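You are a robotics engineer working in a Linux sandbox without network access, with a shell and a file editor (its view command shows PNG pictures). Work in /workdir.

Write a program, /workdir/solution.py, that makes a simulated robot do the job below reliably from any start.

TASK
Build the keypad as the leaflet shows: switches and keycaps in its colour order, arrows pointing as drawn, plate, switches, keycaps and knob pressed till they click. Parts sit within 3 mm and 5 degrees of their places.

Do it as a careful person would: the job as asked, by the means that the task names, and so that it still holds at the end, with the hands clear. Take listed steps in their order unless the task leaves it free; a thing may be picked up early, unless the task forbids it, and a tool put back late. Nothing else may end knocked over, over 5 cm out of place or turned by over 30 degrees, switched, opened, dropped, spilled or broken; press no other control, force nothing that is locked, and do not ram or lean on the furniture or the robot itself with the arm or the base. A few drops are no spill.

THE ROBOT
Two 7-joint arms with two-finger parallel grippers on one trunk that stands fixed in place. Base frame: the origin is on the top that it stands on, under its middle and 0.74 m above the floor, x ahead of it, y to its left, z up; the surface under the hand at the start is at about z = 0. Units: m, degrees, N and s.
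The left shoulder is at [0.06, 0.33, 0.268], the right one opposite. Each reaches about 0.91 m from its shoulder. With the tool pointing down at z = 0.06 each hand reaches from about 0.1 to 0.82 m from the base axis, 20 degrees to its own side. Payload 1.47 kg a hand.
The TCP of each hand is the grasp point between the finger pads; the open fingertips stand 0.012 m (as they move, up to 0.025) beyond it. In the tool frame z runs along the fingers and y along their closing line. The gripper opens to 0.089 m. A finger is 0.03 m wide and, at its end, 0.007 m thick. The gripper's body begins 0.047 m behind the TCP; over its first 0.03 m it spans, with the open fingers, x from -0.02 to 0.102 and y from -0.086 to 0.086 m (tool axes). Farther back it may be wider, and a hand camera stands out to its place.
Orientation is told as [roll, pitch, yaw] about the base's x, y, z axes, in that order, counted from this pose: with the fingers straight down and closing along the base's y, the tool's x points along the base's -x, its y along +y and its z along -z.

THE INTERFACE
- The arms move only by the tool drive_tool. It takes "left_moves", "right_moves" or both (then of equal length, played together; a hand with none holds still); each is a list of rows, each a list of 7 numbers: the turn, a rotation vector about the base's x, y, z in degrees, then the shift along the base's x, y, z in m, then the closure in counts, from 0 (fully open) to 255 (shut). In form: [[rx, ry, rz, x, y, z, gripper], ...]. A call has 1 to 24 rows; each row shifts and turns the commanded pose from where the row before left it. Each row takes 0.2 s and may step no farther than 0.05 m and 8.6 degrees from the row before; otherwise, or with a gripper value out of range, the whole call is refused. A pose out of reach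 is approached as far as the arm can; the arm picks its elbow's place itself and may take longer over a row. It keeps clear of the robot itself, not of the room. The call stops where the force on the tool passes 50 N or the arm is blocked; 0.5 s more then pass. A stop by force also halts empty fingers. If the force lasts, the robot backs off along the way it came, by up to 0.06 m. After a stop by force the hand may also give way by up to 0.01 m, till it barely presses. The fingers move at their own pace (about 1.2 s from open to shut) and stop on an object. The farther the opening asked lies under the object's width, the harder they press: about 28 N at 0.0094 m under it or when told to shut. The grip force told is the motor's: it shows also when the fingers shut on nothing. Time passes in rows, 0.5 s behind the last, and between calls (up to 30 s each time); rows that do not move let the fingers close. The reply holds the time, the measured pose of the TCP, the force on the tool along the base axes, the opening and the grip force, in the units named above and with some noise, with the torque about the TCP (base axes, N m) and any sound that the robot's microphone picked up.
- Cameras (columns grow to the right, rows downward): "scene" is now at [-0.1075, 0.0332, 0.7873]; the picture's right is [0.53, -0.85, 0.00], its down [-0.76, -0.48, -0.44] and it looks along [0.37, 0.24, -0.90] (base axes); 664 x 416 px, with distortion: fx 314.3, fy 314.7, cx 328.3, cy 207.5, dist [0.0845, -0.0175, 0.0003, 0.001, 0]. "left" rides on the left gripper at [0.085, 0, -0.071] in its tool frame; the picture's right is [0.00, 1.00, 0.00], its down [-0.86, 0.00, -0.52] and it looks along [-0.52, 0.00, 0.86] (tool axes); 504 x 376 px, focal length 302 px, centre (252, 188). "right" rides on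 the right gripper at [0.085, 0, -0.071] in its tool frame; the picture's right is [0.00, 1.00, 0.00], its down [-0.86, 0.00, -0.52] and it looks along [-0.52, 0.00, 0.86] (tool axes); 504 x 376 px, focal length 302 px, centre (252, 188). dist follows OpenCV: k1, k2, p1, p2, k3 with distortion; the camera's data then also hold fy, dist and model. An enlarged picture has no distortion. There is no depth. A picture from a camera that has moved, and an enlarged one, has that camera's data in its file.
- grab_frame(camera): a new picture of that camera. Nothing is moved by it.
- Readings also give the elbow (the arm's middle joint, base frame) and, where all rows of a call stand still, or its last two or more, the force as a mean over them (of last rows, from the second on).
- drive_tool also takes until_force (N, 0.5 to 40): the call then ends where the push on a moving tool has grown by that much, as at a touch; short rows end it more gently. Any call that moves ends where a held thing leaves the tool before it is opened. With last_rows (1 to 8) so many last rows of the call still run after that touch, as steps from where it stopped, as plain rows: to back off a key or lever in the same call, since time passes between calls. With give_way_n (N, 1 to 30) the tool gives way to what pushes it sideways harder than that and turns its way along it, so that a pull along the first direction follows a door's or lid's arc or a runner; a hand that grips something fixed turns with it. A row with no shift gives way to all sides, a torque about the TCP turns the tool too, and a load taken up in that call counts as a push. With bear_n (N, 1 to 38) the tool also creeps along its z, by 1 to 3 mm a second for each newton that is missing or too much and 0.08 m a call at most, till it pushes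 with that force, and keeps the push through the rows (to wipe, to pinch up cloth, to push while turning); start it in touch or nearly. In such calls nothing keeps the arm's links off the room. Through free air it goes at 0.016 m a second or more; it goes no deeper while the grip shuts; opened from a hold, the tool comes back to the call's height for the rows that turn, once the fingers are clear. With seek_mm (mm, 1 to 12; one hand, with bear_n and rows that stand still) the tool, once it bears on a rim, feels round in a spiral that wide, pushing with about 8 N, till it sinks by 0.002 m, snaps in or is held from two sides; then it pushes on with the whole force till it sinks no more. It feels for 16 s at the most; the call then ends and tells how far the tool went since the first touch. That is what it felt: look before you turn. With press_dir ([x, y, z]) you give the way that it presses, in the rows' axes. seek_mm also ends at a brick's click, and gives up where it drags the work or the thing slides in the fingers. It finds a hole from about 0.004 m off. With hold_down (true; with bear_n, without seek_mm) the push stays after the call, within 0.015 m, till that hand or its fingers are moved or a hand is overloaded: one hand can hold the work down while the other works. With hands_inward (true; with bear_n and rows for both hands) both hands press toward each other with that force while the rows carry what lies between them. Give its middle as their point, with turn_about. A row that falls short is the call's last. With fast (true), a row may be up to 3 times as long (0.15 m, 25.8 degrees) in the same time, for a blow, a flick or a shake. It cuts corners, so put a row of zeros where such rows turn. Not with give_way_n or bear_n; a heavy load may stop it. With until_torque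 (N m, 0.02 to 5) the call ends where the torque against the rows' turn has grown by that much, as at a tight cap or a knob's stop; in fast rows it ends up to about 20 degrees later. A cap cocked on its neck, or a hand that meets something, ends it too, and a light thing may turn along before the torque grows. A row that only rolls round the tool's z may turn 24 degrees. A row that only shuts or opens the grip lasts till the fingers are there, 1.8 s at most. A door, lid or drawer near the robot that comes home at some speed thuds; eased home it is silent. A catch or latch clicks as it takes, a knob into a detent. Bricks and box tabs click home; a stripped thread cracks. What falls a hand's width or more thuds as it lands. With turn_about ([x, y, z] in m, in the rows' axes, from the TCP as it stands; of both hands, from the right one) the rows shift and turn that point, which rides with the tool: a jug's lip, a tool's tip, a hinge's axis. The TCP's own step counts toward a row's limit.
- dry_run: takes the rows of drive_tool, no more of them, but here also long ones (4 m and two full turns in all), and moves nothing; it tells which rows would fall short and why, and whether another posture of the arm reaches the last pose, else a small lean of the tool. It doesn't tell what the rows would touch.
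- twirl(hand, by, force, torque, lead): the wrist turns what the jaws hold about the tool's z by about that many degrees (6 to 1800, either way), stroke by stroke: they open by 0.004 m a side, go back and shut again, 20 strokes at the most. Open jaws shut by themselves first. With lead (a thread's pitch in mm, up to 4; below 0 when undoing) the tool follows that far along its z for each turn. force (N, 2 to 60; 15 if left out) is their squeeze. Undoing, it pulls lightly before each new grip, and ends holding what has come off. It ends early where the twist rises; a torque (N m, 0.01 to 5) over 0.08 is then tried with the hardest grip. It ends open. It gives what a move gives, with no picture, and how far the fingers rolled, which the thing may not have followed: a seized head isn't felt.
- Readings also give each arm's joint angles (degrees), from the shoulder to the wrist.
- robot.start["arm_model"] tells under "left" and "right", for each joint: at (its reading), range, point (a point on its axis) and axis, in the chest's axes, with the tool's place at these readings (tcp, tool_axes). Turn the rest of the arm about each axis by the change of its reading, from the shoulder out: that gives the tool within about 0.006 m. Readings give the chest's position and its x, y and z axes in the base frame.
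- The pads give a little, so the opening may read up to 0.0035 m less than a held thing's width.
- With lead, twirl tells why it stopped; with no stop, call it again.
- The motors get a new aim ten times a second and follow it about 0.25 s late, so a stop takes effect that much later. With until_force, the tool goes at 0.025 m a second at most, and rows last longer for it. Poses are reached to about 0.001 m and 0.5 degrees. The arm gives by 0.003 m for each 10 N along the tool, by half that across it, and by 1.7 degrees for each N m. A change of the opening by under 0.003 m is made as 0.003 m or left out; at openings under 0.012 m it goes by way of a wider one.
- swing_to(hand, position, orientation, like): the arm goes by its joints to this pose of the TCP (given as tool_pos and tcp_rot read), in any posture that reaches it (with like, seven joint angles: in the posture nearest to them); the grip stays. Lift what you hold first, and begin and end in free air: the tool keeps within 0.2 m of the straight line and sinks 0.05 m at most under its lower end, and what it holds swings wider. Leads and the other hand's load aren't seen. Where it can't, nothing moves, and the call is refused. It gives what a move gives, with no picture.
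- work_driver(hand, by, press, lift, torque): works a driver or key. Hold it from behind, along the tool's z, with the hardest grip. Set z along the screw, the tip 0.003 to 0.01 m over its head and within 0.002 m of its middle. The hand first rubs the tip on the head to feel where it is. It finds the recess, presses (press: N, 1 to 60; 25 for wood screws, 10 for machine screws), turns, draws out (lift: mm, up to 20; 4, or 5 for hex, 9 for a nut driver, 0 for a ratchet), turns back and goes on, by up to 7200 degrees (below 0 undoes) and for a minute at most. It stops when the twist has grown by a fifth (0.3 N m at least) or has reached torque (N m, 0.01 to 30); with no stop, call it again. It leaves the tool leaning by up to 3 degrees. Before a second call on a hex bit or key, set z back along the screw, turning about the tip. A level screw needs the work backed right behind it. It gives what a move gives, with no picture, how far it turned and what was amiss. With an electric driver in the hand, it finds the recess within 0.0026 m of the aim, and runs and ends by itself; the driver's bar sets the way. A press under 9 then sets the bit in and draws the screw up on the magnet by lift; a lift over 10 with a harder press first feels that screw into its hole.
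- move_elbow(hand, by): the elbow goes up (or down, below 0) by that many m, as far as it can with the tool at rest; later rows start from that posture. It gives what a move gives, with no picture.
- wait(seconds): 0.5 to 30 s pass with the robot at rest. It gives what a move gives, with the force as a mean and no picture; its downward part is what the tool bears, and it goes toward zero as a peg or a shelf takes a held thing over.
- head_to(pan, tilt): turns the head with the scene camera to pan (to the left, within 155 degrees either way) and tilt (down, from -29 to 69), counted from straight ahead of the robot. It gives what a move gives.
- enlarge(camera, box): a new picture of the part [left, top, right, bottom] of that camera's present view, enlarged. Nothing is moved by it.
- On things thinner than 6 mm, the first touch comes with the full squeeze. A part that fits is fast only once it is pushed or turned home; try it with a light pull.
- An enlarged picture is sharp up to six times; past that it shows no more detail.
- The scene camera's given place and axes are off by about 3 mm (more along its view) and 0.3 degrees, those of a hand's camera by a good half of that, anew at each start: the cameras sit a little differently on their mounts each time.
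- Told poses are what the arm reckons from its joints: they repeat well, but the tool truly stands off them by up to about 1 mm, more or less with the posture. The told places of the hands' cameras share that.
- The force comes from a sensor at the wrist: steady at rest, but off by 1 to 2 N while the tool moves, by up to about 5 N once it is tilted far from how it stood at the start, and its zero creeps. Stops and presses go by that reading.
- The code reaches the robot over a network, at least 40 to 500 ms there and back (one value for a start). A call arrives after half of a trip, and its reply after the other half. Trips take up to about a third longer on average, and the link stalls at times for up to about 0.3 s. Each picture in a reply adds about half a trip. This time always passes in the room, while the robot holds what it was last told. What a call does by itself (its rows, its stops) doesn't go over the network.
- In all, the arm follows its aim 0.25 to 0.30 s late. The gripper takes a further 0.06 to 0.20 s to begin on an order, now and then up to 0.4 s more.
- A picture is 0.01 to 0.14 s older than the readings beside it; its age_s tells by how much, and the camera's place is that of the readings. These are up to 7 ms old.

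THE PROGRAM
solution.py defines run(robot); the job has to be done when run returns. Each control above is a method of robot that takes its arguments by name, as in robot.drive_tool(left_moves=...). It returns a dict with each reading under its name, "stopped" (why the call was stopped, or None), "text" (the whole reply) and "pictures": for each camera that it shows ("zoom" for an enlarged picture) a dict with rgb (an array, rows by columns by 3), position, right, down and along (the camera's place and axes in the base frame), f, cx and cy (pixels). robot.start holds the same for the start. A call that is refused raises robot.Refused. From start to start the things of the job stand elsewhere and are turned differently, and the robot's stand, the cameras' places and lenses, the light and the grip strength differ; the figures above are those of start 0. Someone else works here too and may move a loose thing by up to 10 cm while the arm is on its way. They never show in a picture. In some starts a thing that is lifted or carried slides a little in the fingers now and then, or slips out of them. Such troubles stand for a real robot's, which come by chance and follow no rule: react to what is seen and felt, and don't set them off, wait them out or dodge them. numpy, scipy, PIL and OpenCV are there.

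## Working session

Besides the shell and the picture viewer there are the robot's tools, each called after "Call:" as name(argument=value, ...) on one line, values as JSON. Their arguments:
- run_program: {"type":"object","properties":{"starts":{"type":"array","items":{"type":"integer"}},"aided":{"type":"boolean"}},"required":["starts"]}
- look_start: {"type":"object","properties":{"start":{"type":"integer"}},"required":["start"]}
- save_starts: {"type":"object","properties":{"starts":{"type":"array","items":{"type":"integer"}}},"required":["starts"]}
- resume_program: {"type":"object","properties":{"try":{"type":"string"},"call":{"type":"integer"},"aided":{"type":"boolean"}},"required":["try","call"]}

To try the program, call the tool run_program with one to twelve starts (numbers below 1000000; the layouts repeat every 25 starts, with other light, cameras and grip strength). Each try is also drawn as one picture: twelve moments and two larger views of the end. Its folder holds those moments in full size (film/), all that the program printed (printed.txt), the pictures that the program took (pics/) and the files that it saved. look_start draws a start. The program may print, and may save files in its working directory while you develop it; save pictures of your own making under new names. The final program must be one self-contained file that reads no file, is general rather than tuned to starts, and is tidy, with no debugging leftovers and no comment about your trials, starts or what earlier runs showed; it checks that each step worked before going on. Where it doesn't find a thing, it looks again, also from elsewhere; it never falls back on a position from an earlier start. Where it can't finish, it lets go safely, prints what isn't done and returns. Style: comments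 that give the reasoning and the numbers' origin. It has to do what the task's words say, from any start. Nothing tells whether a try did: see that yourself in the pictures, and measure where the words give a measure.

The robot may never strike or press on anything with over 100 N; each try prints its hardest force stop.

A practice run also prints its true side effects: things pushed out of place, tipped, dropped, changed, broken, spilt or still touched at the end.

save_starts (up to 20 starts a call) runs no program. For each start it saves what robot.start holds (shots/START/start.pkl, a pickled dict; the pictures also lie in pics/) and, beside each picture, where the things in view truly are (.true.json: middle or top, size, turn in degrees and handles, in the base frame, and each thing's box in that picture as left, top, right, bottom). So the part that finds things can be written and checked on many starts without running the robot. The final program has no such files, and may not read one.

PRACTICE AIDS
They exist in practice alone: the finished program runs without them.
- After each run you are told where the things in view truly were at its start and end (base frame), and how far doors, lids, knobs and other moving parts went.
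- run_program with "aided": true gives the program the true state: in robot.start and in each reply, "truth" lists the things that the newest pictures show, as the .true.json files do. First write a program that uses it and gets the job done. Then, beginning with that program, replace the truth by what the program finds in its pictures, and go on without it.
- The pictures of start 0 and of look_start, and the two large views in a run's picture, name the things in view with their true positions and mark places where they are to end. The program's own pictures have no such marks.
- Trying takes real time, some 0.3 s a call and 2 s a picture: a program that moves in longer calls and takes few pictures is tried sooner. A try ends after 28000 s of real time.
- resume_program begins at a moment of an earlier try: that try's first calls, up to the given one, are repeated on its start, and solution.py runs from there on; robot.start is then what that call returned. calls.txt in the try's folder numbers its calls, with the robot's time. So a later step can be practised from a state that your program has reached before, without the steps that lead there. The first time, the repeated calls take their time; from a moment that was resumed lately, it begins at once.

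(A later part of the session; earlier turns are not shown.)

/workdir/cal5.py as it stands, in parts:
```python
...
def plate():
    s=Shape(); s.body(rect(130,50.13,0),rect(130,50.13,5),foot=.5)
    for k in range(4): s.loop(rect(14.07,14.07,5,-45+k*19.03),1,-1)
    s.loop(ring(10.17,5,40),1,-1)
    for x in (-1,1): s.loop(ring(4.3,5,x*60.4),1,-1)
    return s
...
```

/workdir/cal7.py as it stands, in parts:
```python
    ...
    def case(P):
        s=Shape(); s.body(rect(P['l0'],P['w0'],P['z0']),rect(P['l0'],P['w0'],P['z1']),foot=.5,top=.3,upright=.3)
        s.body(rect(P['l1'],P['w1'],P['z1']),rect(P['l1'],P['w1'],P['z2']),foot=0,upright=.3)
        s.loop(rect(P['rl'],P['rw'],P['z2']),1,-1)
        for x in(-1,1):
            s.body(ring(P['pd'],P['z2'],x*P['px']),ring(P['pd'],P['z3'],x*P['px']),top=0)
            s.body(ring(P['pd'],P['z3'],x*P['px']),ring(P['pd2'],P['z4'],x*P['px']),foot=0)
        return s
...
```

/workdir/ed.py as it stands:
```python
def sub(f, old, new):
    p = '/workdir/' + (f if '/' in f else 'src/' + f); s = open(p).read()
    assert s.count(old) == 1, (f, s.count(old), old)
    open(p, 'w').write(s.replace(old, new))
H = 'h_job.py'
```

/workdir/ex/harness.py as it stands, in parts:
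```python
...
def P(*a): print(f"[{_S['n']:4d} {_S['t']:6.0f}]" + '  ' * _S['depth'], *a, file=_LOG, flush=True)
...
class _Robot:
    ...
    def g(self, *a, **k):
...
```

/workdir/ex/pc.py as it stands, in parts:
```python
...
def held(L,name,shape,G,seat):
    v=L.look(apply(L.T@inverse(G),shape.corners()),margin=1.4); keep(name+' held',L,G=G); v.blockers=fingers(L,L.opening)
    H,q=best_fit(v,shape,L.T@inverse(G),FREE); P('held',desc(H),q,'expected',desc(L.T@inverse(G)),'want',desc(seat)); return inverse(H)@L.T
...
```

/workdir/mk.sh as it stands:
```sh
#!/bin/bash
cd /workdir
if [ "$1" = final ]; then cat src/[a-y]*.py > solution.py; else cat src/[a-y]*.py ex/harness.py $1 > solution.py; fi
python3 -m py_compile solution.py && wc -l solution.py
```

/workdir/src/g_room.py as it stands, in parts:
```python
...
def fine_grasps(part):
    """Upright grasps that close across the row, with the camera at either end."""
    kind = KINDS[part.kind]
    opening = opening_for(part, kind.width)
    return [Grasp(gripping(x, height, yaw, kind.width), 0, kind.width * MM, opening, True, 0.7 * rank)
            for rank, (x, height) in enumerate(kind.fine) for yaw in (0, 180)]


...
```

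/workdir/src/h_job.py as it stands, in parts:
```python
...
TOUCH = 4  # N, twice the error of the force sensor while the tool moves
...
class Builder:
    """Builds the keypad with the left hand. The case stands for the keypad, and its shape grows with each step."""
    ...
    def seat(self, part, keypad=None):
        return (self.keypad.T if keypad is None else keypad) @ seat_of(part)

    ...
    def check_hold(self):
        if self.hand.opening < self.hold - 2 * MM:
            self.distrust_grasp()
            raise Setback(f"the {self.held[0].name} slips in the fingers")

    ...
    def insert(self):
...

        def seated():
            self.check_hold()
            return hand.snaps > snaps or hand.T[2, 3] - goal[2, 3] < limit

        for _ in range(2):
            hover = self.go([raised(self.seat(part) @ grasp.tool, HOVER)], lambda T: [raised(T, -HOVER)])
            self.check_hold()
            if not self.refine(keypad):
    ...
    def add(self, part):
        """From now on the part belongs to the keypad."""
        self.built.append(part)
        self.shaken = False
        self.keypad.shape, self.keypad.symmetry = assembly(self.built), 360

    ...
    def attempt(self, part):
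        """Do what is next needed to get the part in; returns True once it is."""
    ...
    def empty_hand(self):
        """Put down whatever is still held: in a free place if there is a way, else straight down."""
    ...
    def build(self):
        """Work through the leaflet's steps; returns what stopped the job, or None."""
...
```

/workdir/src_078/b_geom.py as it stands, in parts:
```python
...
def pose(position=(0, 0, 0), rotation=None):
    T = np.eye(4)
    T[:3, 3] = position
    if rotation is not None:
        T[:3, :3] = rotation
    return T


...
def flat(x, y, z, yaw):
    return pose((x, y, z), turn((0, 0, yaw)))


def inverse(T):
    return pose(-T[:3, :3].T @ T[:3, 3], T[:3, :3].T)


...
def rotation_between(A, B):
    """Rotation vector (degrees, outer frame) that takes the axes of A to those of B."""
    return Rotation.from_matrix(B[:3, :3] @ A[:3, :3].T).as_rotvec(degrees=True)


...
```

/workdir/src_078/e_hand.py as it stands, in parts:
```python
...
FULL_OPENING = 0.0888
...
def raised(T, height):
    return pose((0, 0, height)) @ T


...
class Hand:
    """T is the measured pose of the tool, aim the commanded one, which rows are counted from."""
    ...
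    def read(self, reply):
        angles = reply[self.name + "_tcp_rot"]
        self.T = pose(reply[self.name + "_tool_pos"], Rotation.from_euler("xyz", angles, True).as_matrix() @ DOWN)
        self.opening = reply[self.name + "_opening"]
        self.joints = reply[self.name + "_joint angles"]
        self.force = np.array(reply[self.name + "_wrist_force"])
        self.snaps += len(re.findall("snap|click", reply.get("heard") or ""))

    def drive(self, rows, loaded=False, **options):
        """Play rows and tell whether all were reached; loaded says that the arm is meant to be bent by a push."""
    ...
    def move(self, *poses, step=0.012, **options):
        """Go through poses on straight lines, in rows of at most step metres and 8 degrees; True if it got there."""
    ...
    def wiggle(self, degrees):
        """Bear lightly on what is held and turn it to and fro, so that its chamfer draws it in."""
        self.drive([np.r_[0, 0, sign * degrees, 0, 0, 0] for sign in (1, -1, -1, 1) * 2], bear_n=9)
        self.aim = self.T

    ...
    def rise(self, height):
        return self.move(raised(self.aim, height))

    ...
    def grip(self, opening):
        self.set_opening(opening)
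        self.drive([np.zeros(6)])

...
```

```bash
cd /workdir && cp final_078.py solution.py && md5sum solution.py && diff -r src src_078 && echo same && cat src/c_parts.py && cat src/g_room.py | sed -n 1,204p
```

```text
b37437a95279ddc255838087fde249f2  solution.py
same


# ---------------------------------------------------------------------------
# The parts of the kit. Sizes are in mm as measured in close views; each part's
# origin is the middle of its underside, and x runs along the row to the knob.
# ---------------------------------------------------------------------------

KEY_X = (-45.0, -26.0, -7.0, 12.0)
KNOB_X = 40.0
PIN_X = 60.5
CASE_TOP = 15.0


def case_shape():
    shape = Shape().body(rect(132.2, 50, 1.2), rect(132.2, 50, 10.4), foot=0.5, top=0.3, upright=0.3)
    shape.body(rect(129.6, 49.7, 10.4), rect(129.6, 49.7, CASE_TOP), foot=0, upright=0.3)
    shape.loop(rect(113.4, 33.5, CASE_TOP), 1, -1)
    for x in (-PIN_X, PIN_X):
        shape.body(ring(3.9, CASE_TOP, x), ring(3.9, 18.6, x), top=0)
        shape.body(ring(3.9, 18.6, x), ring(1.9, 20.3, x), foot=0)
    return shape


def board_shape():
    shape = Shape().body(rect(110, 30, 0), rect(110, 30, 1.6), foot=0.5, upright=0)
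    for x in KEY_X:
        shape.body(rect(10.8, 5.7, 1.6, x), rect(10.8, 5.7, 3.5, x), upright=0)
    shape.body(rect(12, 12, 1.6, KNOB_X), rect(12, 12, 3.5, KNOB_X), foot=0, upright=0)
    shape.body(ring(9, 3.5, KNOB_X), ring(9, 10, KNOB_X))
    shape.body(ring(6, 10, KNOB_X), ring(6, 19, KNOB_X))
    return shape.body(ring(6, 19, KNOB_X), ring(2.7, 20.5, KNOB_X), foot=0)


def plate_shape():
    shape = Shape().body(rect(130, 50.1, 0), rect(130, 50.1, 5), foot=0.5)
    for x in KEY_X:
        shape.loop(rect(14.07, 14.07, 5, x), 1, -1)
    for x, diameter in ((KNOB_X, 10.2), (-PIN_X, 4.3), (PIN_X, 4.3)):
        shape.loop(ring(diameter, 5, x), 1, -1)
    return shape


def switch_shape():
    shape = Shape().body(rect(12.2, 12.2, 0), rect(13.8, 13.8, 1.2), foot=0.5, top=0, upright=0)
    shape.body(rect(13.8, 13.8, 1.2), rect(13.8, 13.8, 5), top=0)
    shape.body(rect(15.5, 15.5, 5), rect(15.5, 15.5, 6), top=0)
    shape.body(rect(14.5, 14.5, 6), rect(13.8, 13.8, 11.55), foot=0)
    shape.body(rect(4.04, 4.04, 11.55), rect(4.04, 4.04, 14.1), top=0.3)
    return shape.body(rect(4.04, 4.04, 14.1), rect(2.65, 2.65, 15.1), foot=0)


def cap_shape(arrow):
    """A keycap with a white arrow at that angle from its x axis, or with a white square if arrow is None."""
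    shape = Shape().body(rect(17.95, 17.95, 0), rect(18.15, 18.15, 3.4), top=0.5)
    shape.body(rect(18.15, 18.15, 3.4), rect(14.8, 14.8, 11), foot=0)
    shape.loop(rect(6.4, 6.4, 0), 1, 1)  # the socket, seen from below
    if arrow is None:
        return shape.loop(rect(6.4, 6.4, 11.25), 1.5, 1)
    triangle = np.array([[3.74, 0, 11.25], [-3.68, 4.32, 11.25], [-3.68, -4.32, 11.25]]) * MM
    return shape.loop(triangle @ turn((0, 0, arrow)).T, 1.5, 1)


def knob_shape():
    """A twelve-sided skirt, with flats across x and y, under a round top."""
    shape = Shape().body(*(ring(20, z, sides=12) @ turn((0, 0, 15)).T for z in (0, 10)), top=0)
    shape.loop(ring(7, 0), 2)  # the bore, seen from below
    shape.body(ring(19.3, 10), ring(19.3, 14.7), foot=0, top=0)
    return shape.body(ring(19.3, 14.7), ring(18.8, 15.1), foot=0.3, upright=0)


class Part:
    """A piece of the kit. It looks the same after a turn by symmetry degrees; T is its pose once it has been seen."""

    def __init__(self, name, kind, colour, shape, symmetry, x=0.0):
        self.name, self.kind, self.colour, self.shape, self.symmetry, self.x = name, kind, colour, shape, symmetry, x
        self.size = np.ptp(shape.corners(), axis=0)
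        self.middle = np.array([0, 0, self.size[2] / 2])
        self.small = self.size[0] < 0.03
        self.T = None
        self.lost = None  # where it was when it was last missed
        self.hemmed_in = False  # the fingers have found no room at it

    def place(self, T=None):
        """The level pose of its middle when it lies at T, or as it was last seen."""
        T = self.T if T is None else T
        return flat(*apply(T, self.middle), yaw_of(T))

    def lies_at(self, place, distance):
        return np.linalg.norm((self.place() - place)[:2, 3]) < distance

    def lose(self, T=None):
        self.T, self.lost = None, (self.T if T is None else T)[:2, 3]


def kit():
    """The parts in the order of the leaflet's steps, with its colours and arrows from the label's end to the knob's."""
    parts = [Part("case", "case", None, case_shape(), 180), Part("board", "board", None, board_shape(), 360),
             Part("plate", "plate", None, plate_shape(), 360)]
    for x, colour in zip(KEY_X, ("red", "blue", "brown", "yellow")):
        parts.append(Part(colour + " switch", "switch", colour, switch_shape(), 90, x))
    for x, colour, arrow in zip(KEY_X, ("green", "orange", "purple", "teal"), (0, None, -90, 90)):
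        parts.append(Part(colour + " keycap", "cap", colour, cap_shape(arrow), 90 if arrow is None else 360, x))
    return parts + [Part("knob", "knob", "gold", knob_shape(), 30, KNOB_X)]


# ---------------------------------------------------------------------------
# Room for the hand: a map of heights, and the ways to take hold of a part
# ---------------------------------------------------------------------------

HOLDER_TOP = 6 * MM
PLATE_TOP = 21 * MM
TIP_POINTS = 48  # so many of the hand's points come first, and lie on the fingertips
# By the arm's model the sixth joint stands 76 mm off the tool's axis, on any side; 44 mm are allowed for its housing.
WRIST_POINTS = np.vstack([ring(160, -175), ring(240, -220), ring(240, -290)])


def stamp(heights, shape, T):
    """Raise the map to the top of each of the shape's solids."""
    for solid in shape.solids:
        solid, cover = solid.moved(T), np.zeros(heights.shape, np.uint8)
        cv2.fillConvexPoly(cover, cv2.convexHull(np.int32(np.stack(cell_of(solid.corners)[::-1], 1))), 1)
        cells, up = np.nonzero(cover), solid.normals[:, 2] > 0.8
        tops = (solid.offsets[up] - GRID[cells] @ solid.normals[up, :2].T) / solid.normals[up, 2]
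        heights[cells] = np.maximum(heights[cells], tops.min(1, initial=solid.corners[:, 2].max()))


def fixed_heights(overview, parts, base):
    """Heights of the holders, on which parts may lie, and of all that is no part of the kit."""
    near, on_table = np.zeros((2, *GRID.shape[:2]), np.float32)
    for part in parts:
        stamp(near, part.shape, part.T)
        if part.hemmed_in:
            # What seemed to stand beside it may be a shadow or a stain, so from now on the fingers feel their way.
            near[np.linalg.norm(GRID - part.T[:2, 3], axis=-1) < part.size[0] / 2 + 0.03] = 1
        if not part.small:
            underside = apply(part.T, part_points(part))
            on_table[cell_of(underside[underside[:, 2] < 4 * MM])] = 1
    near, on_table = (cv2.dilate(mask, disc(0.009)) > 0 for mask in (near, on_table))
    grey = overview.best("grey") > 0.5
    # What is broad and neither the table top nor a part on it is a holder. The rest, like the tray, is up to 3 cm high.
    covered = ~overview.bare & overview.seen
    holders = np.float32(HOLDER_TOP * patches(covered & ~on_table, 0.04))
    heights = holders.copy()
    heights[patches(covered & ~grey & ~near, 0.014)] = 0.03
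    # The arm's flange, the margin that the robot keeps from it, the arm's column, and the foot of the camera mast.
    for centre, radius, top in ((base, 0.063, 0.009), (base, 0.059, 0.02), (base, 0.048, 0.2), ((0, 0), 0.055, 0.2)):
        heights[np.linalg.norm(GRID - centre, axis=-1) < radius] = top
    return holders, np.maximum(heights, overview.leaflets).astype(np.float32)


def hand_points(closed, opened):
    """Points on the hand in the tool frame, with the fingers anywhere between two openings."""
    tip, points = tip_reach(closed) / MM, []
    for back in (0, 7, 14, 21, 28, 35, 45, 55):
        outer = opened / MM / 2 + np.interp(back, (0, 20, 35, 55), (8, 11, 20, 42))
        if back == 0:
            across = np.linspace(closed / MM / 2, outer, 4)
        else:
            across = (outer,) if back < 30 else (outer, outer - 12, 0)
        points += [(x, side * y, tip - back) for x in np.linspace(-15, 15, 6) for y in across for side in (1, -1)]
    # Beyond the fingers: the camera, then the gripper's body and the wrist as a cylinder 100 mm across.
    points += [(x, y, z) for x in (60, 85, 106) for y in (-26, 0, 26) for z in (-44, -110)]
    return np.vstack([np.array(points) * MM] + [ring(100, z, sides=12) for z in (-70, -140, -220, -300)])


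def part_points(part):
    """Points on the underside of a part."""
    x, y = (np.linspace(-size / 2, size / 2, round(size / 0.008) + 1) for size in part.size[:2])
    return np.stack(np.meshgrid(x, y, [0.0]), -1).reshape(-1, 3)


def stay_above(heights, poses, points):
    """For each pose: whether all points stay above the map."""
    placed = points @ np.swapaxes(poses[..., :3, :3], -1, -2) + poses[..., None, :3, 3]
    return np.all(placed[..., 2] > heights[cell_of(placed)], -1)


class Obstacles:
    """The fixed things and some parts, with three margins: wide, narrow, and one that lets the fingers graze them."""

    def __init__(self, fixed, parts):
        self.heights = fixed.copy()
        for part in parts:
            stamp(self.heights, part.shape, part.T)
        self.limits = dict(wide=cv2.dilate(self.heights, disc(4.5 * MM)) + MM,
                           narrow=cv2.dilate(self.heights, disc(1.5 * MM)) + MM, grazing=self.heights - MM)

    def clear(self, poses, points, margin="wide"):
        return stay_above(self.limits[margin], poses, points)


# width: between the gripped faces. seat: height of its underside in the built keypad. entry: the height at which it
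# first meets the keypad on its way down. fine: (x, height) of the fingertips with which it can be built in; the
# fingers are 30 wide and the keys 19 apart, so they stand off toward the end of the row that is still empty.
# faces: (x, width, length, lower and upper end) of where it can be held for merely moving it. All in mm.
Kind = namedtuple("Kind", "width seat entry fine faces")
KINDS = {
    "case": Kind(50, 0, 0, (), [(x, 50, 28, 1.2, 15) for x in (0, -25, 25, -48, 48)]),
    "board": Kind(9, 11.7, 15, ((32, 5),), ((40, 9, 0, 3.5, 10), (40, 6, 0, 10, 19))),
    "plate": Kind(50, 16, 32, [(x, z) for z in (-1.5, 1.3) for x in (0, -20, 20)],
                  [(x, 50, 28, 0, 5) for x in (0, -25, 25)]),
    "switch": Kind(14.5, 16, 21, ((5, 6.3), (5, 7.3)), ((0, 14.5, 13, 1.2, 11.6),)),
    "cap": Kind(18.2, 27.6, 31.2, ((6.5, 1.3), (6.5, 4)), ((0, 18.2, 15, 0, 11.2),)),
    "knob": Kind(20, 23, 32, ((0, 3), (0, 7.3), (7, 3), (7, 7.3)), ((0, 20, 0, 0, 15),)),
}
LEANS = (-29, 45)  # with the fingertips on the table: beyond these the camera or the wrist comes down on things

# tool: its pose in the part's frame. askew: how far the closing fingers will turn the part. width and opening in m.
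# tow: if not 0, the part can't be lifted in this grasp, and is only drawn so far along its x over the table.
Grasp = namedtuple("Grasp", "tool askew width opening fine cost tow", defaults=[0])


def seat_of(part):
    return pose((part.x * MM, 0, KINDS[part.kind].seat * MM))


def assembly(parts):
    """The shape of the case with these parts in it. The plate covers the board and most of the case."""
    covered = any(part.kind == "plate" for part in parts)
    shape = Shape().add(case_shape(), np.eye(4), 0.2 if covered else 1)
    for part in parts:
        shape.add(part.shape, seat_of(part), {"board": 0 if covered else 0.5, "plate": 1}.get(part.kind, 0.5))
    return shape


def gripping(x, height, yaw, width):
    """The pose in a part's frame of the upright tool with its fingertips at that x and height (mm)."""
    return tool_pose(x * MM, 0, height * MM + tip_reach(width * MM), yaw)


def opening_for(part, width, askew=0):
    """Leaves 4 mm on each side of a small part and 5.5 mm on a long one, whose ends are known less well."""
    across = width * (math.cos(math.radians(askew)) + abs(math.sin(math.radians(askew))))
    return round(across + (8 if part.small else 11)) * MM


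def fine_grasps(part):
    """Upright grasps that close across the row, with the camera at either end."""
    kind = KINDS[part.kind]
    opening = opening_for(part, kind.width)
    return [Grasp(gripping(x, height, yaw, kind.width), 0, kind.width * MM, opening, True, 0.7 * rank)
            for rank, (x, height) in enumerate(kind.fine) for yaw in (0, 180)]


def rough_grasps(part, T):
    """All grasps that hold the part at T well enough to carry it and to set it down more upright."""
    grasps = []
    for x, width, length, low, high in KINDS[part.kind].faces:
        middle = np.array([x, 0, (low + high) / 2])
        along, upward = np.linspace(-0.5, 0.5, 5) * length, np.linspace(-0.45, 0.45, 10) * (high - low)
        face = np.stack(np.meshgrid(along, [0], upward), -1).reshape(-1, 3)
        askews = (0, -15, 15, -28, 28, -41, 41) if part.small and length else (0,)
        for yaw in range(0, 360, 15 if not length else 90 if part.small else 180):
            up = T[2, :3] @ turn((0, 0, yaw))
            if abs(up[1]) > 0.55:
                continue
            for slant in (0, -10, 10, -19, 19, -23, -27, 27, 36, 45):
                lean = wrap(math.degrees(math.atan2(up[0], up[2])) + slant)
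                if abs(lean) > 33 and not part.small:
                    continue
                axes = tool_pose(0, 0, 0, 0, lean)[:3, :3]
                # Set down, the part is still tilted by what the hand can't make up.
                rest = np.clip(lean, *LEANS)
                resting = tool_pose(0, 0, 0, 0, rest)[:3, :3] @ axes.T
                foot = (face @ resting.T)[:, 2].min() - 1.2
                for offset, depth in product((0, -3, 3, -6, 6, -10, 10, -14, 14), np.arange(-6, 9, 1.2)):
                    tips = axes @ (offset, 0, depth)
                    edge = tips + np.outer(np.linspace(-15, 15, 11), axes[:, 0])
                    # The pads are 28 wide and end 1.5 mm before the tips.
                    local = (face - tips) @ axes
                    share = np.mean((np.abs(local[:, 0]) < 14) & (local[:, 2] < -1.5))
                    # The board widens right below each of its faces, and has sockets 3.5 mm high farther out.
                    floor = np.where(np.abs(edge[:, 0]) < 5.5, low, 3.5) - middle[2] + 0.6
                    if share < 0.22 or (part.kind == "board" and (edge[:, 2] < floor).any()):
                        continue
                    fall = max(0, foot - (edge @ resting.T)[:, 2].min())
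                    # Best are much pad on the face, a square and central hold, and a part that ends level on the table.
                    cost = 6 + 1 / share + abs(slant) / 15 + abs(offset) / 15 + abs(x) / 30 * bool(length)
                    cost += abs(lean - rest) / 4 + fall / 2
                    tool = pose(middle * MM, turn((0, 0, yaw))) @ pose(tips * MM, axes)
                    tool = tool @ pose((0, 0, -tip_reach(width * MM)))
                    # The case weighs 6 N and slanting pads hold 0.2 N m: gripped near one end, it would swing down.
                    lever = x + tips[0] * math.cos(math.radians(yaw))
                    tow = math.copysign(0.04, lever) if part.kind == "case" and abs(lever) > 30 - abs(slant) / 2 else 0
                    grasps += [Grasp(tool, askew, width * MM, opening_for(part, width, askew), False,
                                     cost + abs(askew) / 9 + 8 * bool(tow), tow) for askew in askews]
    if part.kind == "board":
        # Where the encoder is out of reach, the lower corners of leaning fingers hold the board by its thin edges.
        for x, yaw, lean, depth, tow in product((-45, -25, 0), (0, 180), (-15, -23, 15, 23), (0.9, 2, 3), (-0.04, 0)):
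            corner = tool_pose(x * MM, 0, -depth * MM, yaw, lean)
            tool = corner @ pose((math.copysign(0.015, lean), 0, -tip_reach(0.03)))
            grasps.append(Grasp(tool, 0, 0.03, opening_for(part, 30), False, (25 if tow else 40) - depth, tow))
    if part.small:
        # However it lies, an upright pinch across its middle at least gets it to a free place.
        width, middle = 1.2 * part.size[0], apply(T, part.middle)
        for yaw, x, depth in product(range(0, 360, 30), (0, -9, 9), (4, 1.5, -1)):
            tool = inverse(T) @ tool_pose(*middle, yaw) @ pose((x * MM, 0, depth * MM - tip_reach(width)))
            grasps.append(Grasp(tool, 0, width, width + 0.012, False, 50 + abs(x) / 9 - depth / 2))
    return grasps


def stances(part, T, grasp):
    """The poses that the part at T may be said to have in the grasp: turned by its symmetry or by the fingers."""
    if grasp.fine:
        return [T @ flat(0, 0, 0, yaw) for yaw in range(0, 360, part.symmetry)]
    middle = apply(T, part.middle)
    return [flat(*middle, grasp.askew) @ pose(-middle) @ T]
```

```bash
cd /workdir && echo "no-click doubts in earlier logs:" && grep -l "no click was heard" runs/*/log.txt runs/*/printed.txt 2>/dev/null | head; cat ex/chaos2.py; cat ed.py
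python3 - <<'EOF'
from ed import *
sub('h_job.py', """        def seated():
            self.check_hold()
            return hand.snaps > snaps or hand.T[2, 3] - goal[2, 3] < limit
""", """        def seated():
            # A part that snaps home may jump out of the fingers, so a click counts before any sign of a slip.
            if hand.snaps > snaps:
                return True
            self.check_hold()
            return hand.T[2, 3] - goal[2, 3] < limit
""")
EOF
diff -r src src_078
```

```text
no-click doubts in earlier logs:
runs/071_start127/printed.txt


# ===== practice only: the plate is dropped late on its way to the keypad =====
import random
_C = dict(rng=None, left={'plate': 2, 'board': 0}, inside=False)
_ins = Builder.insert
def _ins2(self):
    _C['inside'] = True
    try: return _ins(self)
    finally: _C['inside'] = False
Builder.insert = _ins2
_follow = Builder.follow
def _cf(self, poses, **o):
    hand = self.hand
    if _C['rng'] is None: _C['rng'] = random.Random(int(hand.robot.start['left_tool_pos'][0] * 1e5) + 7)
    rng = _C['rng']
    if _C['inside'] and self.held and _C['left'].get(self.held[0].name) and len(poses) > 2:
        _C['left'][self.held[0].name] -= 1
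        rows = []
        for A, B in zip((hand.aim, *poses), poses):
            row = row_between(A, B); c = max(1, math.ceil(np.linalg.norm(row[:3]) / 8), math.ceil(np.linalg.norm(row[3:]) / o.get('step', .012)))
            rows += [row / c] * c
        k = max(1, round(len(rows) * rng.uniform(0.55, 1.0)))
        hand.drive(rows[:k]); hand.grip(hand.opening + 0.01); hand.counts = 255
        P('CHAOS dropped', self.held[0].name, desc(hand.T))
        raise Setback('the chaos')
    _follow(self, poses, **o)
Builder.follow = _cf
_rem = Builder.remaining; _first = [1]
Builder.remaining = lambda self: _rem(self)[:2] if _first and _first.pop() else _rem(self)
def sub(f, old, new):
    p = '/workdir/' + (f if '/' in f else 'src/' + f); s = open(p).read()
    assert s.count(old) == 1, (f, s.count(old), old)
    open(p, 'w').write(s.replace(old, new))
H = 'h_job.py'
diff -r src/h_job.py src_078/h_job.py
618,620d617
<             # A part that snaps home may jump out of the fingers, so a click counts before any sign of a slip.
<             if hand.snaps > snaps:
<                 return True
622c619
<             return hand.T[2, 3] - goal[2, 3] < limit
---
>             return hand.snaps > snaps or hand.T[2, 3] - goal[2, 3] < limit
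```

```bash
cd /workdir && cat runs/071_start127/printed.txt; cat > ex/chaos3.py <<'EOF'


# ===== practice only: the plate is pushed home while held, and seems to jump out of the fingers =====
_ins = Builder.insert
_C = dict(plate=False)
def _ins2(self):
    _C['plate'] = self.held[0].kind == 'plate'
    try: return _ins(self)
    finally: _C['plate'] = False
Builder.insert = _ins2
_mv = Hand.move
def _mv2(self, *poses, **o):
    r = _mv(self, *poses, **o)
    if _C['plate'] and o.get('until_force') == TOUCH:
        _C['plate'] = False; snaps = self.snaps
        self.wiggle(0.4)
        for n in (20, 30, 38, 38):
            if self.snaps == snaps: self.drive([np.zeros(6)] * 10, bear_n=n); self.aim = self.T
        P('CHAOS pushed home', self.snaps - snaps, self.opening)
        if self.snaps > snaps: self.grip(0.058); self.opening = 0.036; _C['fake'] = 1
    return r
Hand.move = _mv2
_lg = Builder.let_go
def _lg2(self):
    if _C.pop('fake', 0): self.hand.opening = 0.052
    _lg(self)
Builder.let_go = _lg2
_rem = Builder.remaining; _first = [1]
Builder.remaining = lambda self: _rem(self)[:3] if _first and _first.pop() else _rem(self)
EOF
./mk.sh ex/chaos3.py
```

```text
Not certain: the red switch is seen in its place, but no click was heard.
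2193 solution.py
```

Call:
run_program(starts=[148,140])

```text
start 148: the program ran to its end; ended at 360 s after 219 calls; force stops 0; side effects: none; picture: runs/080_start148/film.png
truly, at the start (base frame, m): keypad case middle [0.329, 0.244, 0.01], turned 30.0 degrees; keypad board middle [0.18, 0.335, 0.014], turned -174.0 degrees; switch plate middle [0.326, 0.022, 0.017], turned -94.0 degrees; red key switch middle [0.144, 0.112, 0.008], turned -80.0 degrees; blue key switch middle [0.142, 0.213, 0.008], turned 142.0 degrees; brown key switch middle [0.337, 0.52, 0.008], turned 26.0 degrees; yellow key switch middle [0.225, 0.147, 0.008], turned 87.0 degrees; green keycap middle [0.449, 0.281, 0.006], turned -52.0 degrees; orange keycap middle [0.484, 0.514, 0.006], turned 106.0 degrees; purple keycap middle [0.393, 0.431, 0.012], turned 87.0 degrees; volume knob middle [0.193, 0.242, 0.008], turned 134.0 degrees; plate holder middle [0.326, 0.022, 0.007], turned -94.0 degrees; leaflet middle [0.591, 0.23, 0.133], turned -93.0 degrees; scrap tray middle [0.36, -0.14, 0.013], turned -90.0 degrees; switch holder middle [0.315, 0.384, 0.003], turned -90.0 degrees; new lens middle [0.25, -0.18, 0.012], turned -90.0 degrees
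truly, at the end (base frame, m): keypad case middle [0.323, 0.24, 0.01], turned 28.0 degrees; keypad board middle [0.323, 0.24, 0.022], turned 28.0 degrees; switch plate middle [0.323, 0.24, 0.019], turned 28.0 degrees; red key switch middle [0.283, 0.219, 0.024], turned -62.0 degrees; blue key switch middle [0.142, 0.213, 0.008], turned 142.0 degrees; brown key switch middle [0.337, 0.52, 0.008], turned 26.0 degrees; yellow key switch middle [0.225, 0.147, 0.008], turned 87.0 degrees; green keycap middle [0.449, 0.281, 0.006], turned -52.0 degrees; orange keycap middle [0.484, 0.514, 0.006], turned 106.0 degrees; purple keycap middle [0.393, 0.431, 0.012], turned 87.0 degrees; volume knob middle [0.193, 0.242, 0.008], turned 134.0 degrees; clear dome middle [0.395, -0.453, 0.026], turned -90.0 degrees; camera parts holder middle [0.33, -0.495, 0.003], turned -90.0 degrees; switch holder middle [0.315, 0.384, 0.003], turned -90.0 degrees; leaflet middle [0.599, -0.35, 0.133], turned -90.0 degrees; leaflet middle [0.591, 0.23, 0.133], turned -93.0 degrees

start 140: the program ran to its end; ended at 266 s after 179 calls; force stops 0; side effects: none; picture: runs/080_start140/film.png
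truly, at the start (base frame, m): keypad case middle [0.276, 0.116, 0.01], turned -105.0 degrees; keypad board middle [0.127, 0.147, 0.01], turned -99.0 degrees; switch plate middle [0.309, -0.064, 0.017], turned -89.0 degrees; red key switch middle [0.218, 0.276, 0.014], turned -161.0 degrees; blue key switch middle [0.289, 0.245, 0.014], turned 5.0 degrees; brown key switch middle [0.169, 0.0, 0.008], turned -22.0 degrees; yellow key switch middle [0.329, 0.409, 0.008], turned -153.0 degrees; green keycap middle [0.179, 0.162, 0.006], turned 122.0 degrees; orange keycap middle [0.298, 0.318, 0.012], turned 105.0 degrees; purple keycap middle [0.43, 0.377, 0.006], turned 17.0 degrees; volume knob middle [0.376, 0.262, 0.014], turned 37.0 degrees; leaflet middle [0.538, 0.11, 0.133], turned -91.0 degrees; plate holder middle [0.309, -0.064, 0.007], turned -89.0 degrees; phone case pack middle [0.748, -0.084, 0.248], turned -90.0 degrees; card reader pack middle [0.745, 0.07, 0.488], turned -90.0 degrees; switch holder middle [0.27, 0.287, 0.003], turned -90.0 degrees
truly, at the end (base frame, m): keypad case middle [0.276, 0.117, 0.01], turned -105.0 degrees; keypad board middle [0.276, 0.117, 0.022], turned -105.0 degrees; switch plate middle [0.276, 0.117, 0.019], turned -105.0 degrees; red key switch middle [0.287, 0.16, 0.024], turned 75.0 degrees; blue key switch middle [0.289, 0.245, 0.014], turned 5.0 degrees; brown key switch middle [0.169, 0.0, 0.008], turned -22.0 degrees; yellow key switch middle [0.329, 0.409, 0.008], turned -153.0 degrees; green keycap middle [0.179, 0.162, 0.006], turned 122.0 degrees; orange keycap middle [0.298, 0.318, 0.012], turned 105.0 degrees; purple keycap middle [0.43, 0.377, 0.006], turned 17.0 degrees; volume knob middle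 [0.376, 0.262, 0.014], turned 37.0 degrees; clear dome middle [0.345, -0.553, 0.026], turned -90.0 degrees; camera parts holder middle [0.28, -0.595, 0.003], turned -90.0 degrees; leaflet middle [0.549, -0.45, 0.133], turned -90.0 degrees; new lens middle [0.2, -0.28, 0.012], turned -90.0 degrees; switch holder middle [0.27, 0.287, 0.003], turned -90.0 degrees
```

```bash
cd /workdir && for s in 148 140; do echo == $s; grep -n -A14 "insert" runs/080_start$s/log.txt | grep -E "CHAOS|HEARD|SETBACK|seated|press|insert" | head -20; grep -E "CHAOS|HEARD|SETBACK|seated|press" runs/080_start$s/log.txt; done; ./mk.sh final; md5sum solution.py; ls runs/071_start127/pics | wc -l; cut -c1-60 runs/071_start127/calls.txt | wc -l
```

```text
== 148
73:[ 126    212]   insert
83-[ 140    228]   seated True board (-0.5,-0.4,-0.0 y-0.1 t0.0) q=0.92
93:[ 149    244]   insert
100-[ 162    269]     CHAOS pushed home 0 0.05
104-[ 163    271]   press plate
106-[ 173    286]     HEARD snap [-5.3, 1.6, 17.6]
118:[ 188    306]   insert
132-[ 199    332]   press red switch
[  99    165]     SETBACK the arm was stopped on its way
[ 140    228]   seated True board (-0.5,-0.4,-0.0 y-0.1 t0.0) q=0.92
[ 162    269]     CHAOS pushed home 0 0.05
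[ 163    271]   press plate
[ 173    286]     HEARD snap [-5.3, 1.6, 17.6]
[ 179    289]   seated True plate (0.0,-0.0,-0.0 y-0.0 t0.0) q=0.94
[ 199    332]   press red switch
[ 210    347]     HEARD snap [-5.2, 1.0, 22.6]
[ 216    351]   seated True red switch (-0.1,0.0,0.0 y-0.1 t0.0) q=0.89
== 140
33:[  68    113]   insert
43-[  82    125]   seated True board (0.0,-0.5,-0.0 y-0.1 t0.0) q=0.87
53:[  91    138]   insert
60-[ 104    160]     CHAOS pushed home 0 0.0501
64-[ 105    162]   press plate
66-[ 118    180]     HEARD snap [-5.2, 5.1, 28.1]
90:[ 148    223]   insert
99-[ 157    235]   press red switch
101-[ 169    250]     HEARD snap [-4.1, 5.1, 25.1]
103-[ 175    254]   seated True red switch (-0.1,0.0,-0.0 y0.0 t0.0) q=0.88
[  82    125]   seated True board (0.0,-0.5,-0.0 y-0.1 t0.0) q=0.87
[ 104    160]     CHAOS pushed home 0 0.0501
[ 105    162]   press plate
[ 118    180]     HEARD snap [-5.2, 5.1, 28.1]
[ 124    183]   seated True plate (-0.0,0.0,-0.0 y-0.0 t0.0) q=0.91
[ 157    235]   press red switch
[ 169    250]     HEARD snap [-4.1, 5.1, 25.1]
[ 175    254]   seated True red switch (-0.1,0.0,-0.0 y0.0 t0.0) q=0.88
2033 solution.py
eec529a799d36b0288b064af7983e81b  solution.py
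222
596
```

```bash
cd /workdir && cat > ex/t148.py <<'EOF'


def _run(robot):
    b = Builder(robot); h = b.hand; case, board, plate = b.parts[:3]
    case.T = flat(0.3258, 0.2381, 0, 29); b.oriented = True; b.add(board)
    b.fixed[:] = 0
    grasp = min(fine_grasps(plate), key=lambda g: np.linalg.norm(rotation_between(b.seat(plate) @ g.tool, h.T)) + g.cost)
    b.held, b.hold = (plate, grasp, inverse(grasp.tool)), 0.05
    plate.T = b.seat(plate)
    real = dict(T=h.T, opening=h.opening); h.snaps, h.opening, h.counts = 0, 0.05, 255
    h.T = raised(h.T, 0.006)
    stubs = dict(go=lambda g, then=None: g[0], refine=lambda p: True, ready=lambda p: True, sits_well=lambda: True,
                 follow=lambda *a, **k: None, line_up=lambda: None)
    b.__dict__.update(stubs); h.move = lambda *a, **k: False; h.wiggle = lambda d: None
    def seek():
        for k in stubs: del b.__dict__[k]
        for k in ('move', 'wiggle', 'seek'): del h.__dict__[k]
        h.read(robot.start); h.aim = h.T
        return False
    h.seek = seek
    print('plate attempt:', b.attempt(plate), [p.name for p in b.built])
    b.fixed[:] = 0.03; h.rise(0.05); h.grip(FULL_OPENING)
    print('rest:', b.build()); b.empty_hand(); h.move(h.aim @ pose((0, 0, -0.08)))
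EOF
./mk.sh ex/t148.py
```

```text
2187 solution.py
```

Call:
resume_program(try="078_start148", call=256)

```text
start 148: the program crashed; ended at 460 s after 0 calls; force stops 0; side effects: wkp plate is still touched; picture: runs/081_start148/film.png
truly, at the start (base frame, m): keypad case middle [0.329, 0.244, 0.01], turned 30.0 degrees; keypad board middle [0.18, 0.335, 0.014], turned -174.0 degrees; switch plate middle [0.326, 0.022, 0.017], turned -94.0 degrees; red key switch middle [0.144, 0.112, 0.008], turned -80.0 degrees; blue key switch middle [0.142, 0.213, 0.008], turned 142.0 degrees; brown key switch middle [0.337, 0.52, 0.008], turned 26.0 degrees; yellow key switch middle [0.225, 0.147, 0.008], turned 87.0 degrees; green keycap middle [0.449, 0.281, 0.006], turned -52.0 degrees; orange keycap middle [0.484, 0.514, 0.006], turned 106.0 degrees; purple keycap middle [0.393, 0.431, 0.012], turned 87.0 degrees; volume knob middle [0.193, 0.242, 0.008], turned 134.0 degrees; plate holder middle [0.326, 0.022, 0.007], turned -94.0 degrees; leaflet middle [0.591, 0.23, 0.133], turned -93.0 degrees; scrap tray middle [0.36, -0.14, 0.013], turned -90.0 degrees; switch holder middle [0.315, 0.384, 0.003], turned -90.0 degrees; new lens middle [0.25, -0.18, 0.012], turned -90.0 degrees
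truly, at the end (base frame, m): keypad case middle [0.323, 0.244, 0.01], turned 29.0 degrees; keypad board middle [0.323, 0.244, 0.022], turned 29.0 degrees; switch plate middle [0.323, 0.244, 0.019], turned 29.0 degrees; red key switch middle [0.144, 0.112, 0.008], turned -80.0 degrees; blue key switch middle [0.142, 0.213, 0.008], turned 142.0 degrees; brown key switch middle [0.337, 0.52, 0.008], turned 26.0 degrees; yellow key switch middle [0.225, 0.147, 0.008], turned 87.0 degrees; green keycap middle [0.449, 0.281, 0.006], turned -52.0 degrees; volume knob middle [0.193, 0.242, 0.008], turned 134.0 degrees; switch holder middle [0.315, 0.384, 0.003], turned -90.0 degrees; plate holder middle [0.326, 0.022, 0.007], turned -94.0 degrees; leaflet middle [0.591, 0.23, 0.133], turned -93.0 degrees; clear dome middle [0.395, -0.453, 0.026], turned -90.0 degrees; camera parts holder middle [0.33, -0.495, 0.003], turned -90.0 degrees; scrap tray middle [0.36, -0.14, 0.013], turned -90.0 degrees; leaflet middle [0.599, -0.35, 0.133], turned -90.0 degrees
Traceback (most recent call last):
  File "solution.py", line 2160, in run
    try: _run(_Robot(robot))
         ~~~~^^^^^^^^^^^^^^^
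  File "solution.py", line 2168, in _run
    b = Builder(robot); h = b.hand; case, board, plate = b.parts[:3]
  File "solution.py", line 1167, in __init__
    self.hand = Hand(robot, "left")
                ~~~~^^^^^^^^^^^^^^^
  File "solution.py", line 465, in __init__
    picture = robot.start["pictures"][name]
              ~~~~~~~~~~~~~~~~~~~~~~~^^^^^^
KeyError: 'left'
```

```bash
cd /workdir && python3 - <<'EOF'
from ed import *
sub('ex/t148.py', "    b = Builder(robot); h", "    robot.start = dict(robot.start, pictures=robot.grab_frame(camera='left')['pictures'], arm_model=dict(left=dict(point=[[0.06, 0.33, 0]])))\n    b = Builder(robot); h")
EOF
./mk.sh ex/t148.py
```

```text
2188 solution.py
```

Call:
resume_program(try="078_start148", call=256)

```text
start 148: the program crashed; ended at 460 s after 1 calls; force stops 0; side effects: wkp plate is still touched; picture: runs/082_start148/film.png
truly, at the start (base frame, m): keypad case middle [0.329, 0.244, 0.01], turned 30.0 degrees; keypad board middle [0.18, 0.335, 0.014], turned -174.0 degrees; switch plate middle [0.326, 0.022, 0.017], turned -94.0 degrees; red key switch middle [0.144, 0.112, 0.008], turned -80.0 degrees; blue key switch middle [0.142, 0.213, 0.008], turned 142.0 degrees; brown key switch middle [0.337, 0.52, 0.008], turned 26.0 degrees; yellow key switch middle [0.225, 0.147, 0.008], turned 87.0 degrees; green keycap middle [0.449, 0.281, 0.006], turned -52.0 degrees; orange keycap middle [0.484, 0.514, 0.006], turned 106.0 degrees; purple keycap middle [0.393, 0.431, 0.012], turned 87.0 degrees; volume knob middle [0.193, 0.242, 0.008], turned 134.0 degrees; plate holder middle [0.326, 0.022, 0.007], turned -94.0 degrees; leaflet middle [0.591, 0.23, 0.133], turned -93.0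 degrees; scrap tray middle [0.36, -0.14, 0.013], turned -90.0 degrees; switch holder middle [0.315, 0.384, 0.003], turned -90.0 degrees; new lens middle [0.25, -0.18, 0.012], turned -90.0 degrees
truly, at the end (base frame, m): keypad case middle [0.323, 0.244, 0.01], turned 29.0 degrees; keypad board middle [0.323, 0.244, 0.022], turned 29.0 degrees; switch plate middle [0.323, 0.244, 0.019], turned 29.0 degrees; red key switch middle [0.144, 0.112, 0.008], turned -80.0 degrees; blue key switch middle [0.142, 0.213, 0.008], turned 142.0 degrees; brown key switch middle [0.337, 0.52, 0.008], turned 26.0 degrees; yellow key switch middle [0.225, 0.147, 0.008], turned 87.0 degrees; green keycap middle [0.449, 0.281, 0.006], turned -52.0 degrees; purple keycap middle [0.393, 0.431, 0.012], turned 87.0 degrees; volume knob middle [0.193, 0.242, 0.008], turned 134.0 degrees; switch holder middle [0.315, 0.384, 0.003], turned -90.0 degrees; plate holder middle [0.326, 0.022, 0.007], turned -94.0 degrees; leaflet middle [0.591, 0.23, 0.133], turned -93.0 degrees; clear dome middle [0.395, -0.453, 0.026], turned -90.0 degrees; camera parts holder middle [0.33, -0.495, 0.003], turned -90.0 degrees; scrap tray middle [0.36, -0.14, 0.013], turned -90.0 degrees
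Traceback (most recent call last):
  File "solution.py", line 2160, in run
    try: _run(_Robot(robot))
         ~~~~^^^^^^^^^^^^^^^
  File "solution.py", line 2186, in _run
    print('plate attempt:', b.attempt(plate), [p.name for p in b.built])
                            ~~~~~~~~~^^^^^^^
  File "solution.py", line 2155, in _at2
    _STATES[_S['n']] = _snap(self); return _at(self, part)
                       ~~~~~^^^^^^
  File "solution.py", line 2138, in _snap
    return zlib.compress(pickle.dumps(dict(T=[p.T for p in b.parts], lost=[p.lost for p in b.parts], built=[idx(p) for p in b.built], oriented=b.oriented, shaken=b.shaken, hold=b.hold,
                         ~~~~~~~~~~~~^^^^^^^^^^^^^^^^^^^^^^^^^^^^^^^^^^^^^^^^^^^^^^^^^^^^^^^^^^^^^^^^^^^^^^^^^^^^^^^^^^^^^^^^^^^^^^^^^^^^^^^^^^^^^^^^^^^^^^^^^^^^^^^^^^^^^^^^^^^^^^^^^^^
AttributeError: Can't get local object '_run.<locals>.<lambda>'
```

```bash
cd /workdir && echo '_snap = lambda b: None' >> ex/t148.py && ./mk.sh ex/t148.py
```

```text
2189 solution.py
```

Call:
resume_program(try="078_start148", call=256)

```text
start 148: the program ran to its end; ended at 1062 s after 393 calls; force stops 0; side effects: none; picture: runs/083_start148/film.png
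truly, at the start (base frame, m): keypad case middle [0.329, 0.244, 0.01], turned 30.0 degrees; keypad board middle [0.18, 0.335, 0.014], turned -174.0 degrees; switch plate middle [0.326, 0.022, 0.017], turned -94.0 degrees; red key switch middle [0.144, 0.112, 0.008], turned -80.0 degrees; blue key switch middle [0.142, 0.213, 0.008], turned 142.0 degrees; brown key switch middle [0.337, 0.52, 0.008], turned 26.0 degrees; yellow key switch middle [0.225, 0.147, 0.008], turned 87.0 degrees; green keycap middle [0.449, 0.281, 0.006], turned -52.0 degrees; orange keycap middle [0.484, 0.514, 0.006], turned 106.0 degrees; purple keycap middle [0.393, 0.431, 0.012], turned 87.0 degrees; volume knob middle [0.193, 0.242, 0.008], turned 134.0 degrees; plate holder middle [0.326, 0.022, 0.007], turned -94.0 degrees; leaflet middle [0.591, 0.23, 0.133], turned -93.0 degrees; scrap tray middle [0.36, -0.14, 0.013], turned -90.0 degrees; switch holder middle [0.315, 0.384, 0.003], turned -90.0 degrees; new lens middle [0.25, -0.18, 0.012], turned -90.0 degrees
truly, at the end (base frame, m): keypad case middle [0.322, 0.245, 0.01], turned 28.0 degrees; keypad board middle [0.322, 0.245, 0.022], turned 28.0 degrees; switch plate middle [0.322, 0.245, 0.019], turned 28.0 degrees; red key switch middle [0.282, 0.224, 0.024], turned -62.0 degrees; blue key switch middle [0.299, 0.233, 0.024], turned -152.0 degrees; yellow key switch middle [0.333, 0.251, 0.024], turned 118.0 degrees; green keycap middle [0.282, 0.224, 0.033], turned 28.0 degrees; orange keycap middle [0.299, 0.233, 0.033], turned -62.0 degrees; purple keycap middle [0.316, 0.242, 0.033], turned 28.0 degrees; teal keycap middle [0.333, 0.251, 0.033], turned 28.0 degrees; volume knob middle [0.357, 0.264, 0.03],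 turned 27.0 degrees; switch holder middle [0.315, 0.384, 0.003], turned -90.0 degrees; leaflet middle [0.591, 0.23, 0.133], turned -93.0 degrees; plate holder middle [0.326, 0.022, 0.007], turned -94.0 degrees; clear dome middle [0.395, -0.453, 0.026], turned -90.0 degrees; camera parts holder middle [0.33, -0.495, 0.003], turned -90.0 degrees
plate attempt: True ['board', 'plate']
rest: None
```

```bash
cd /workdir && ./mk.sh final && cp solution.py final_084.py && rm -rf src_084 && cp -r src src_084 && md5sum solution.py && awk 'length>120' solution.py | wc -l && python3 -c "import ast;ast.parse(open('solution.py').read())"
```

```text
2033 solution.py
eec529a799d36b0288b064af7983e81b  solution.py
0
```

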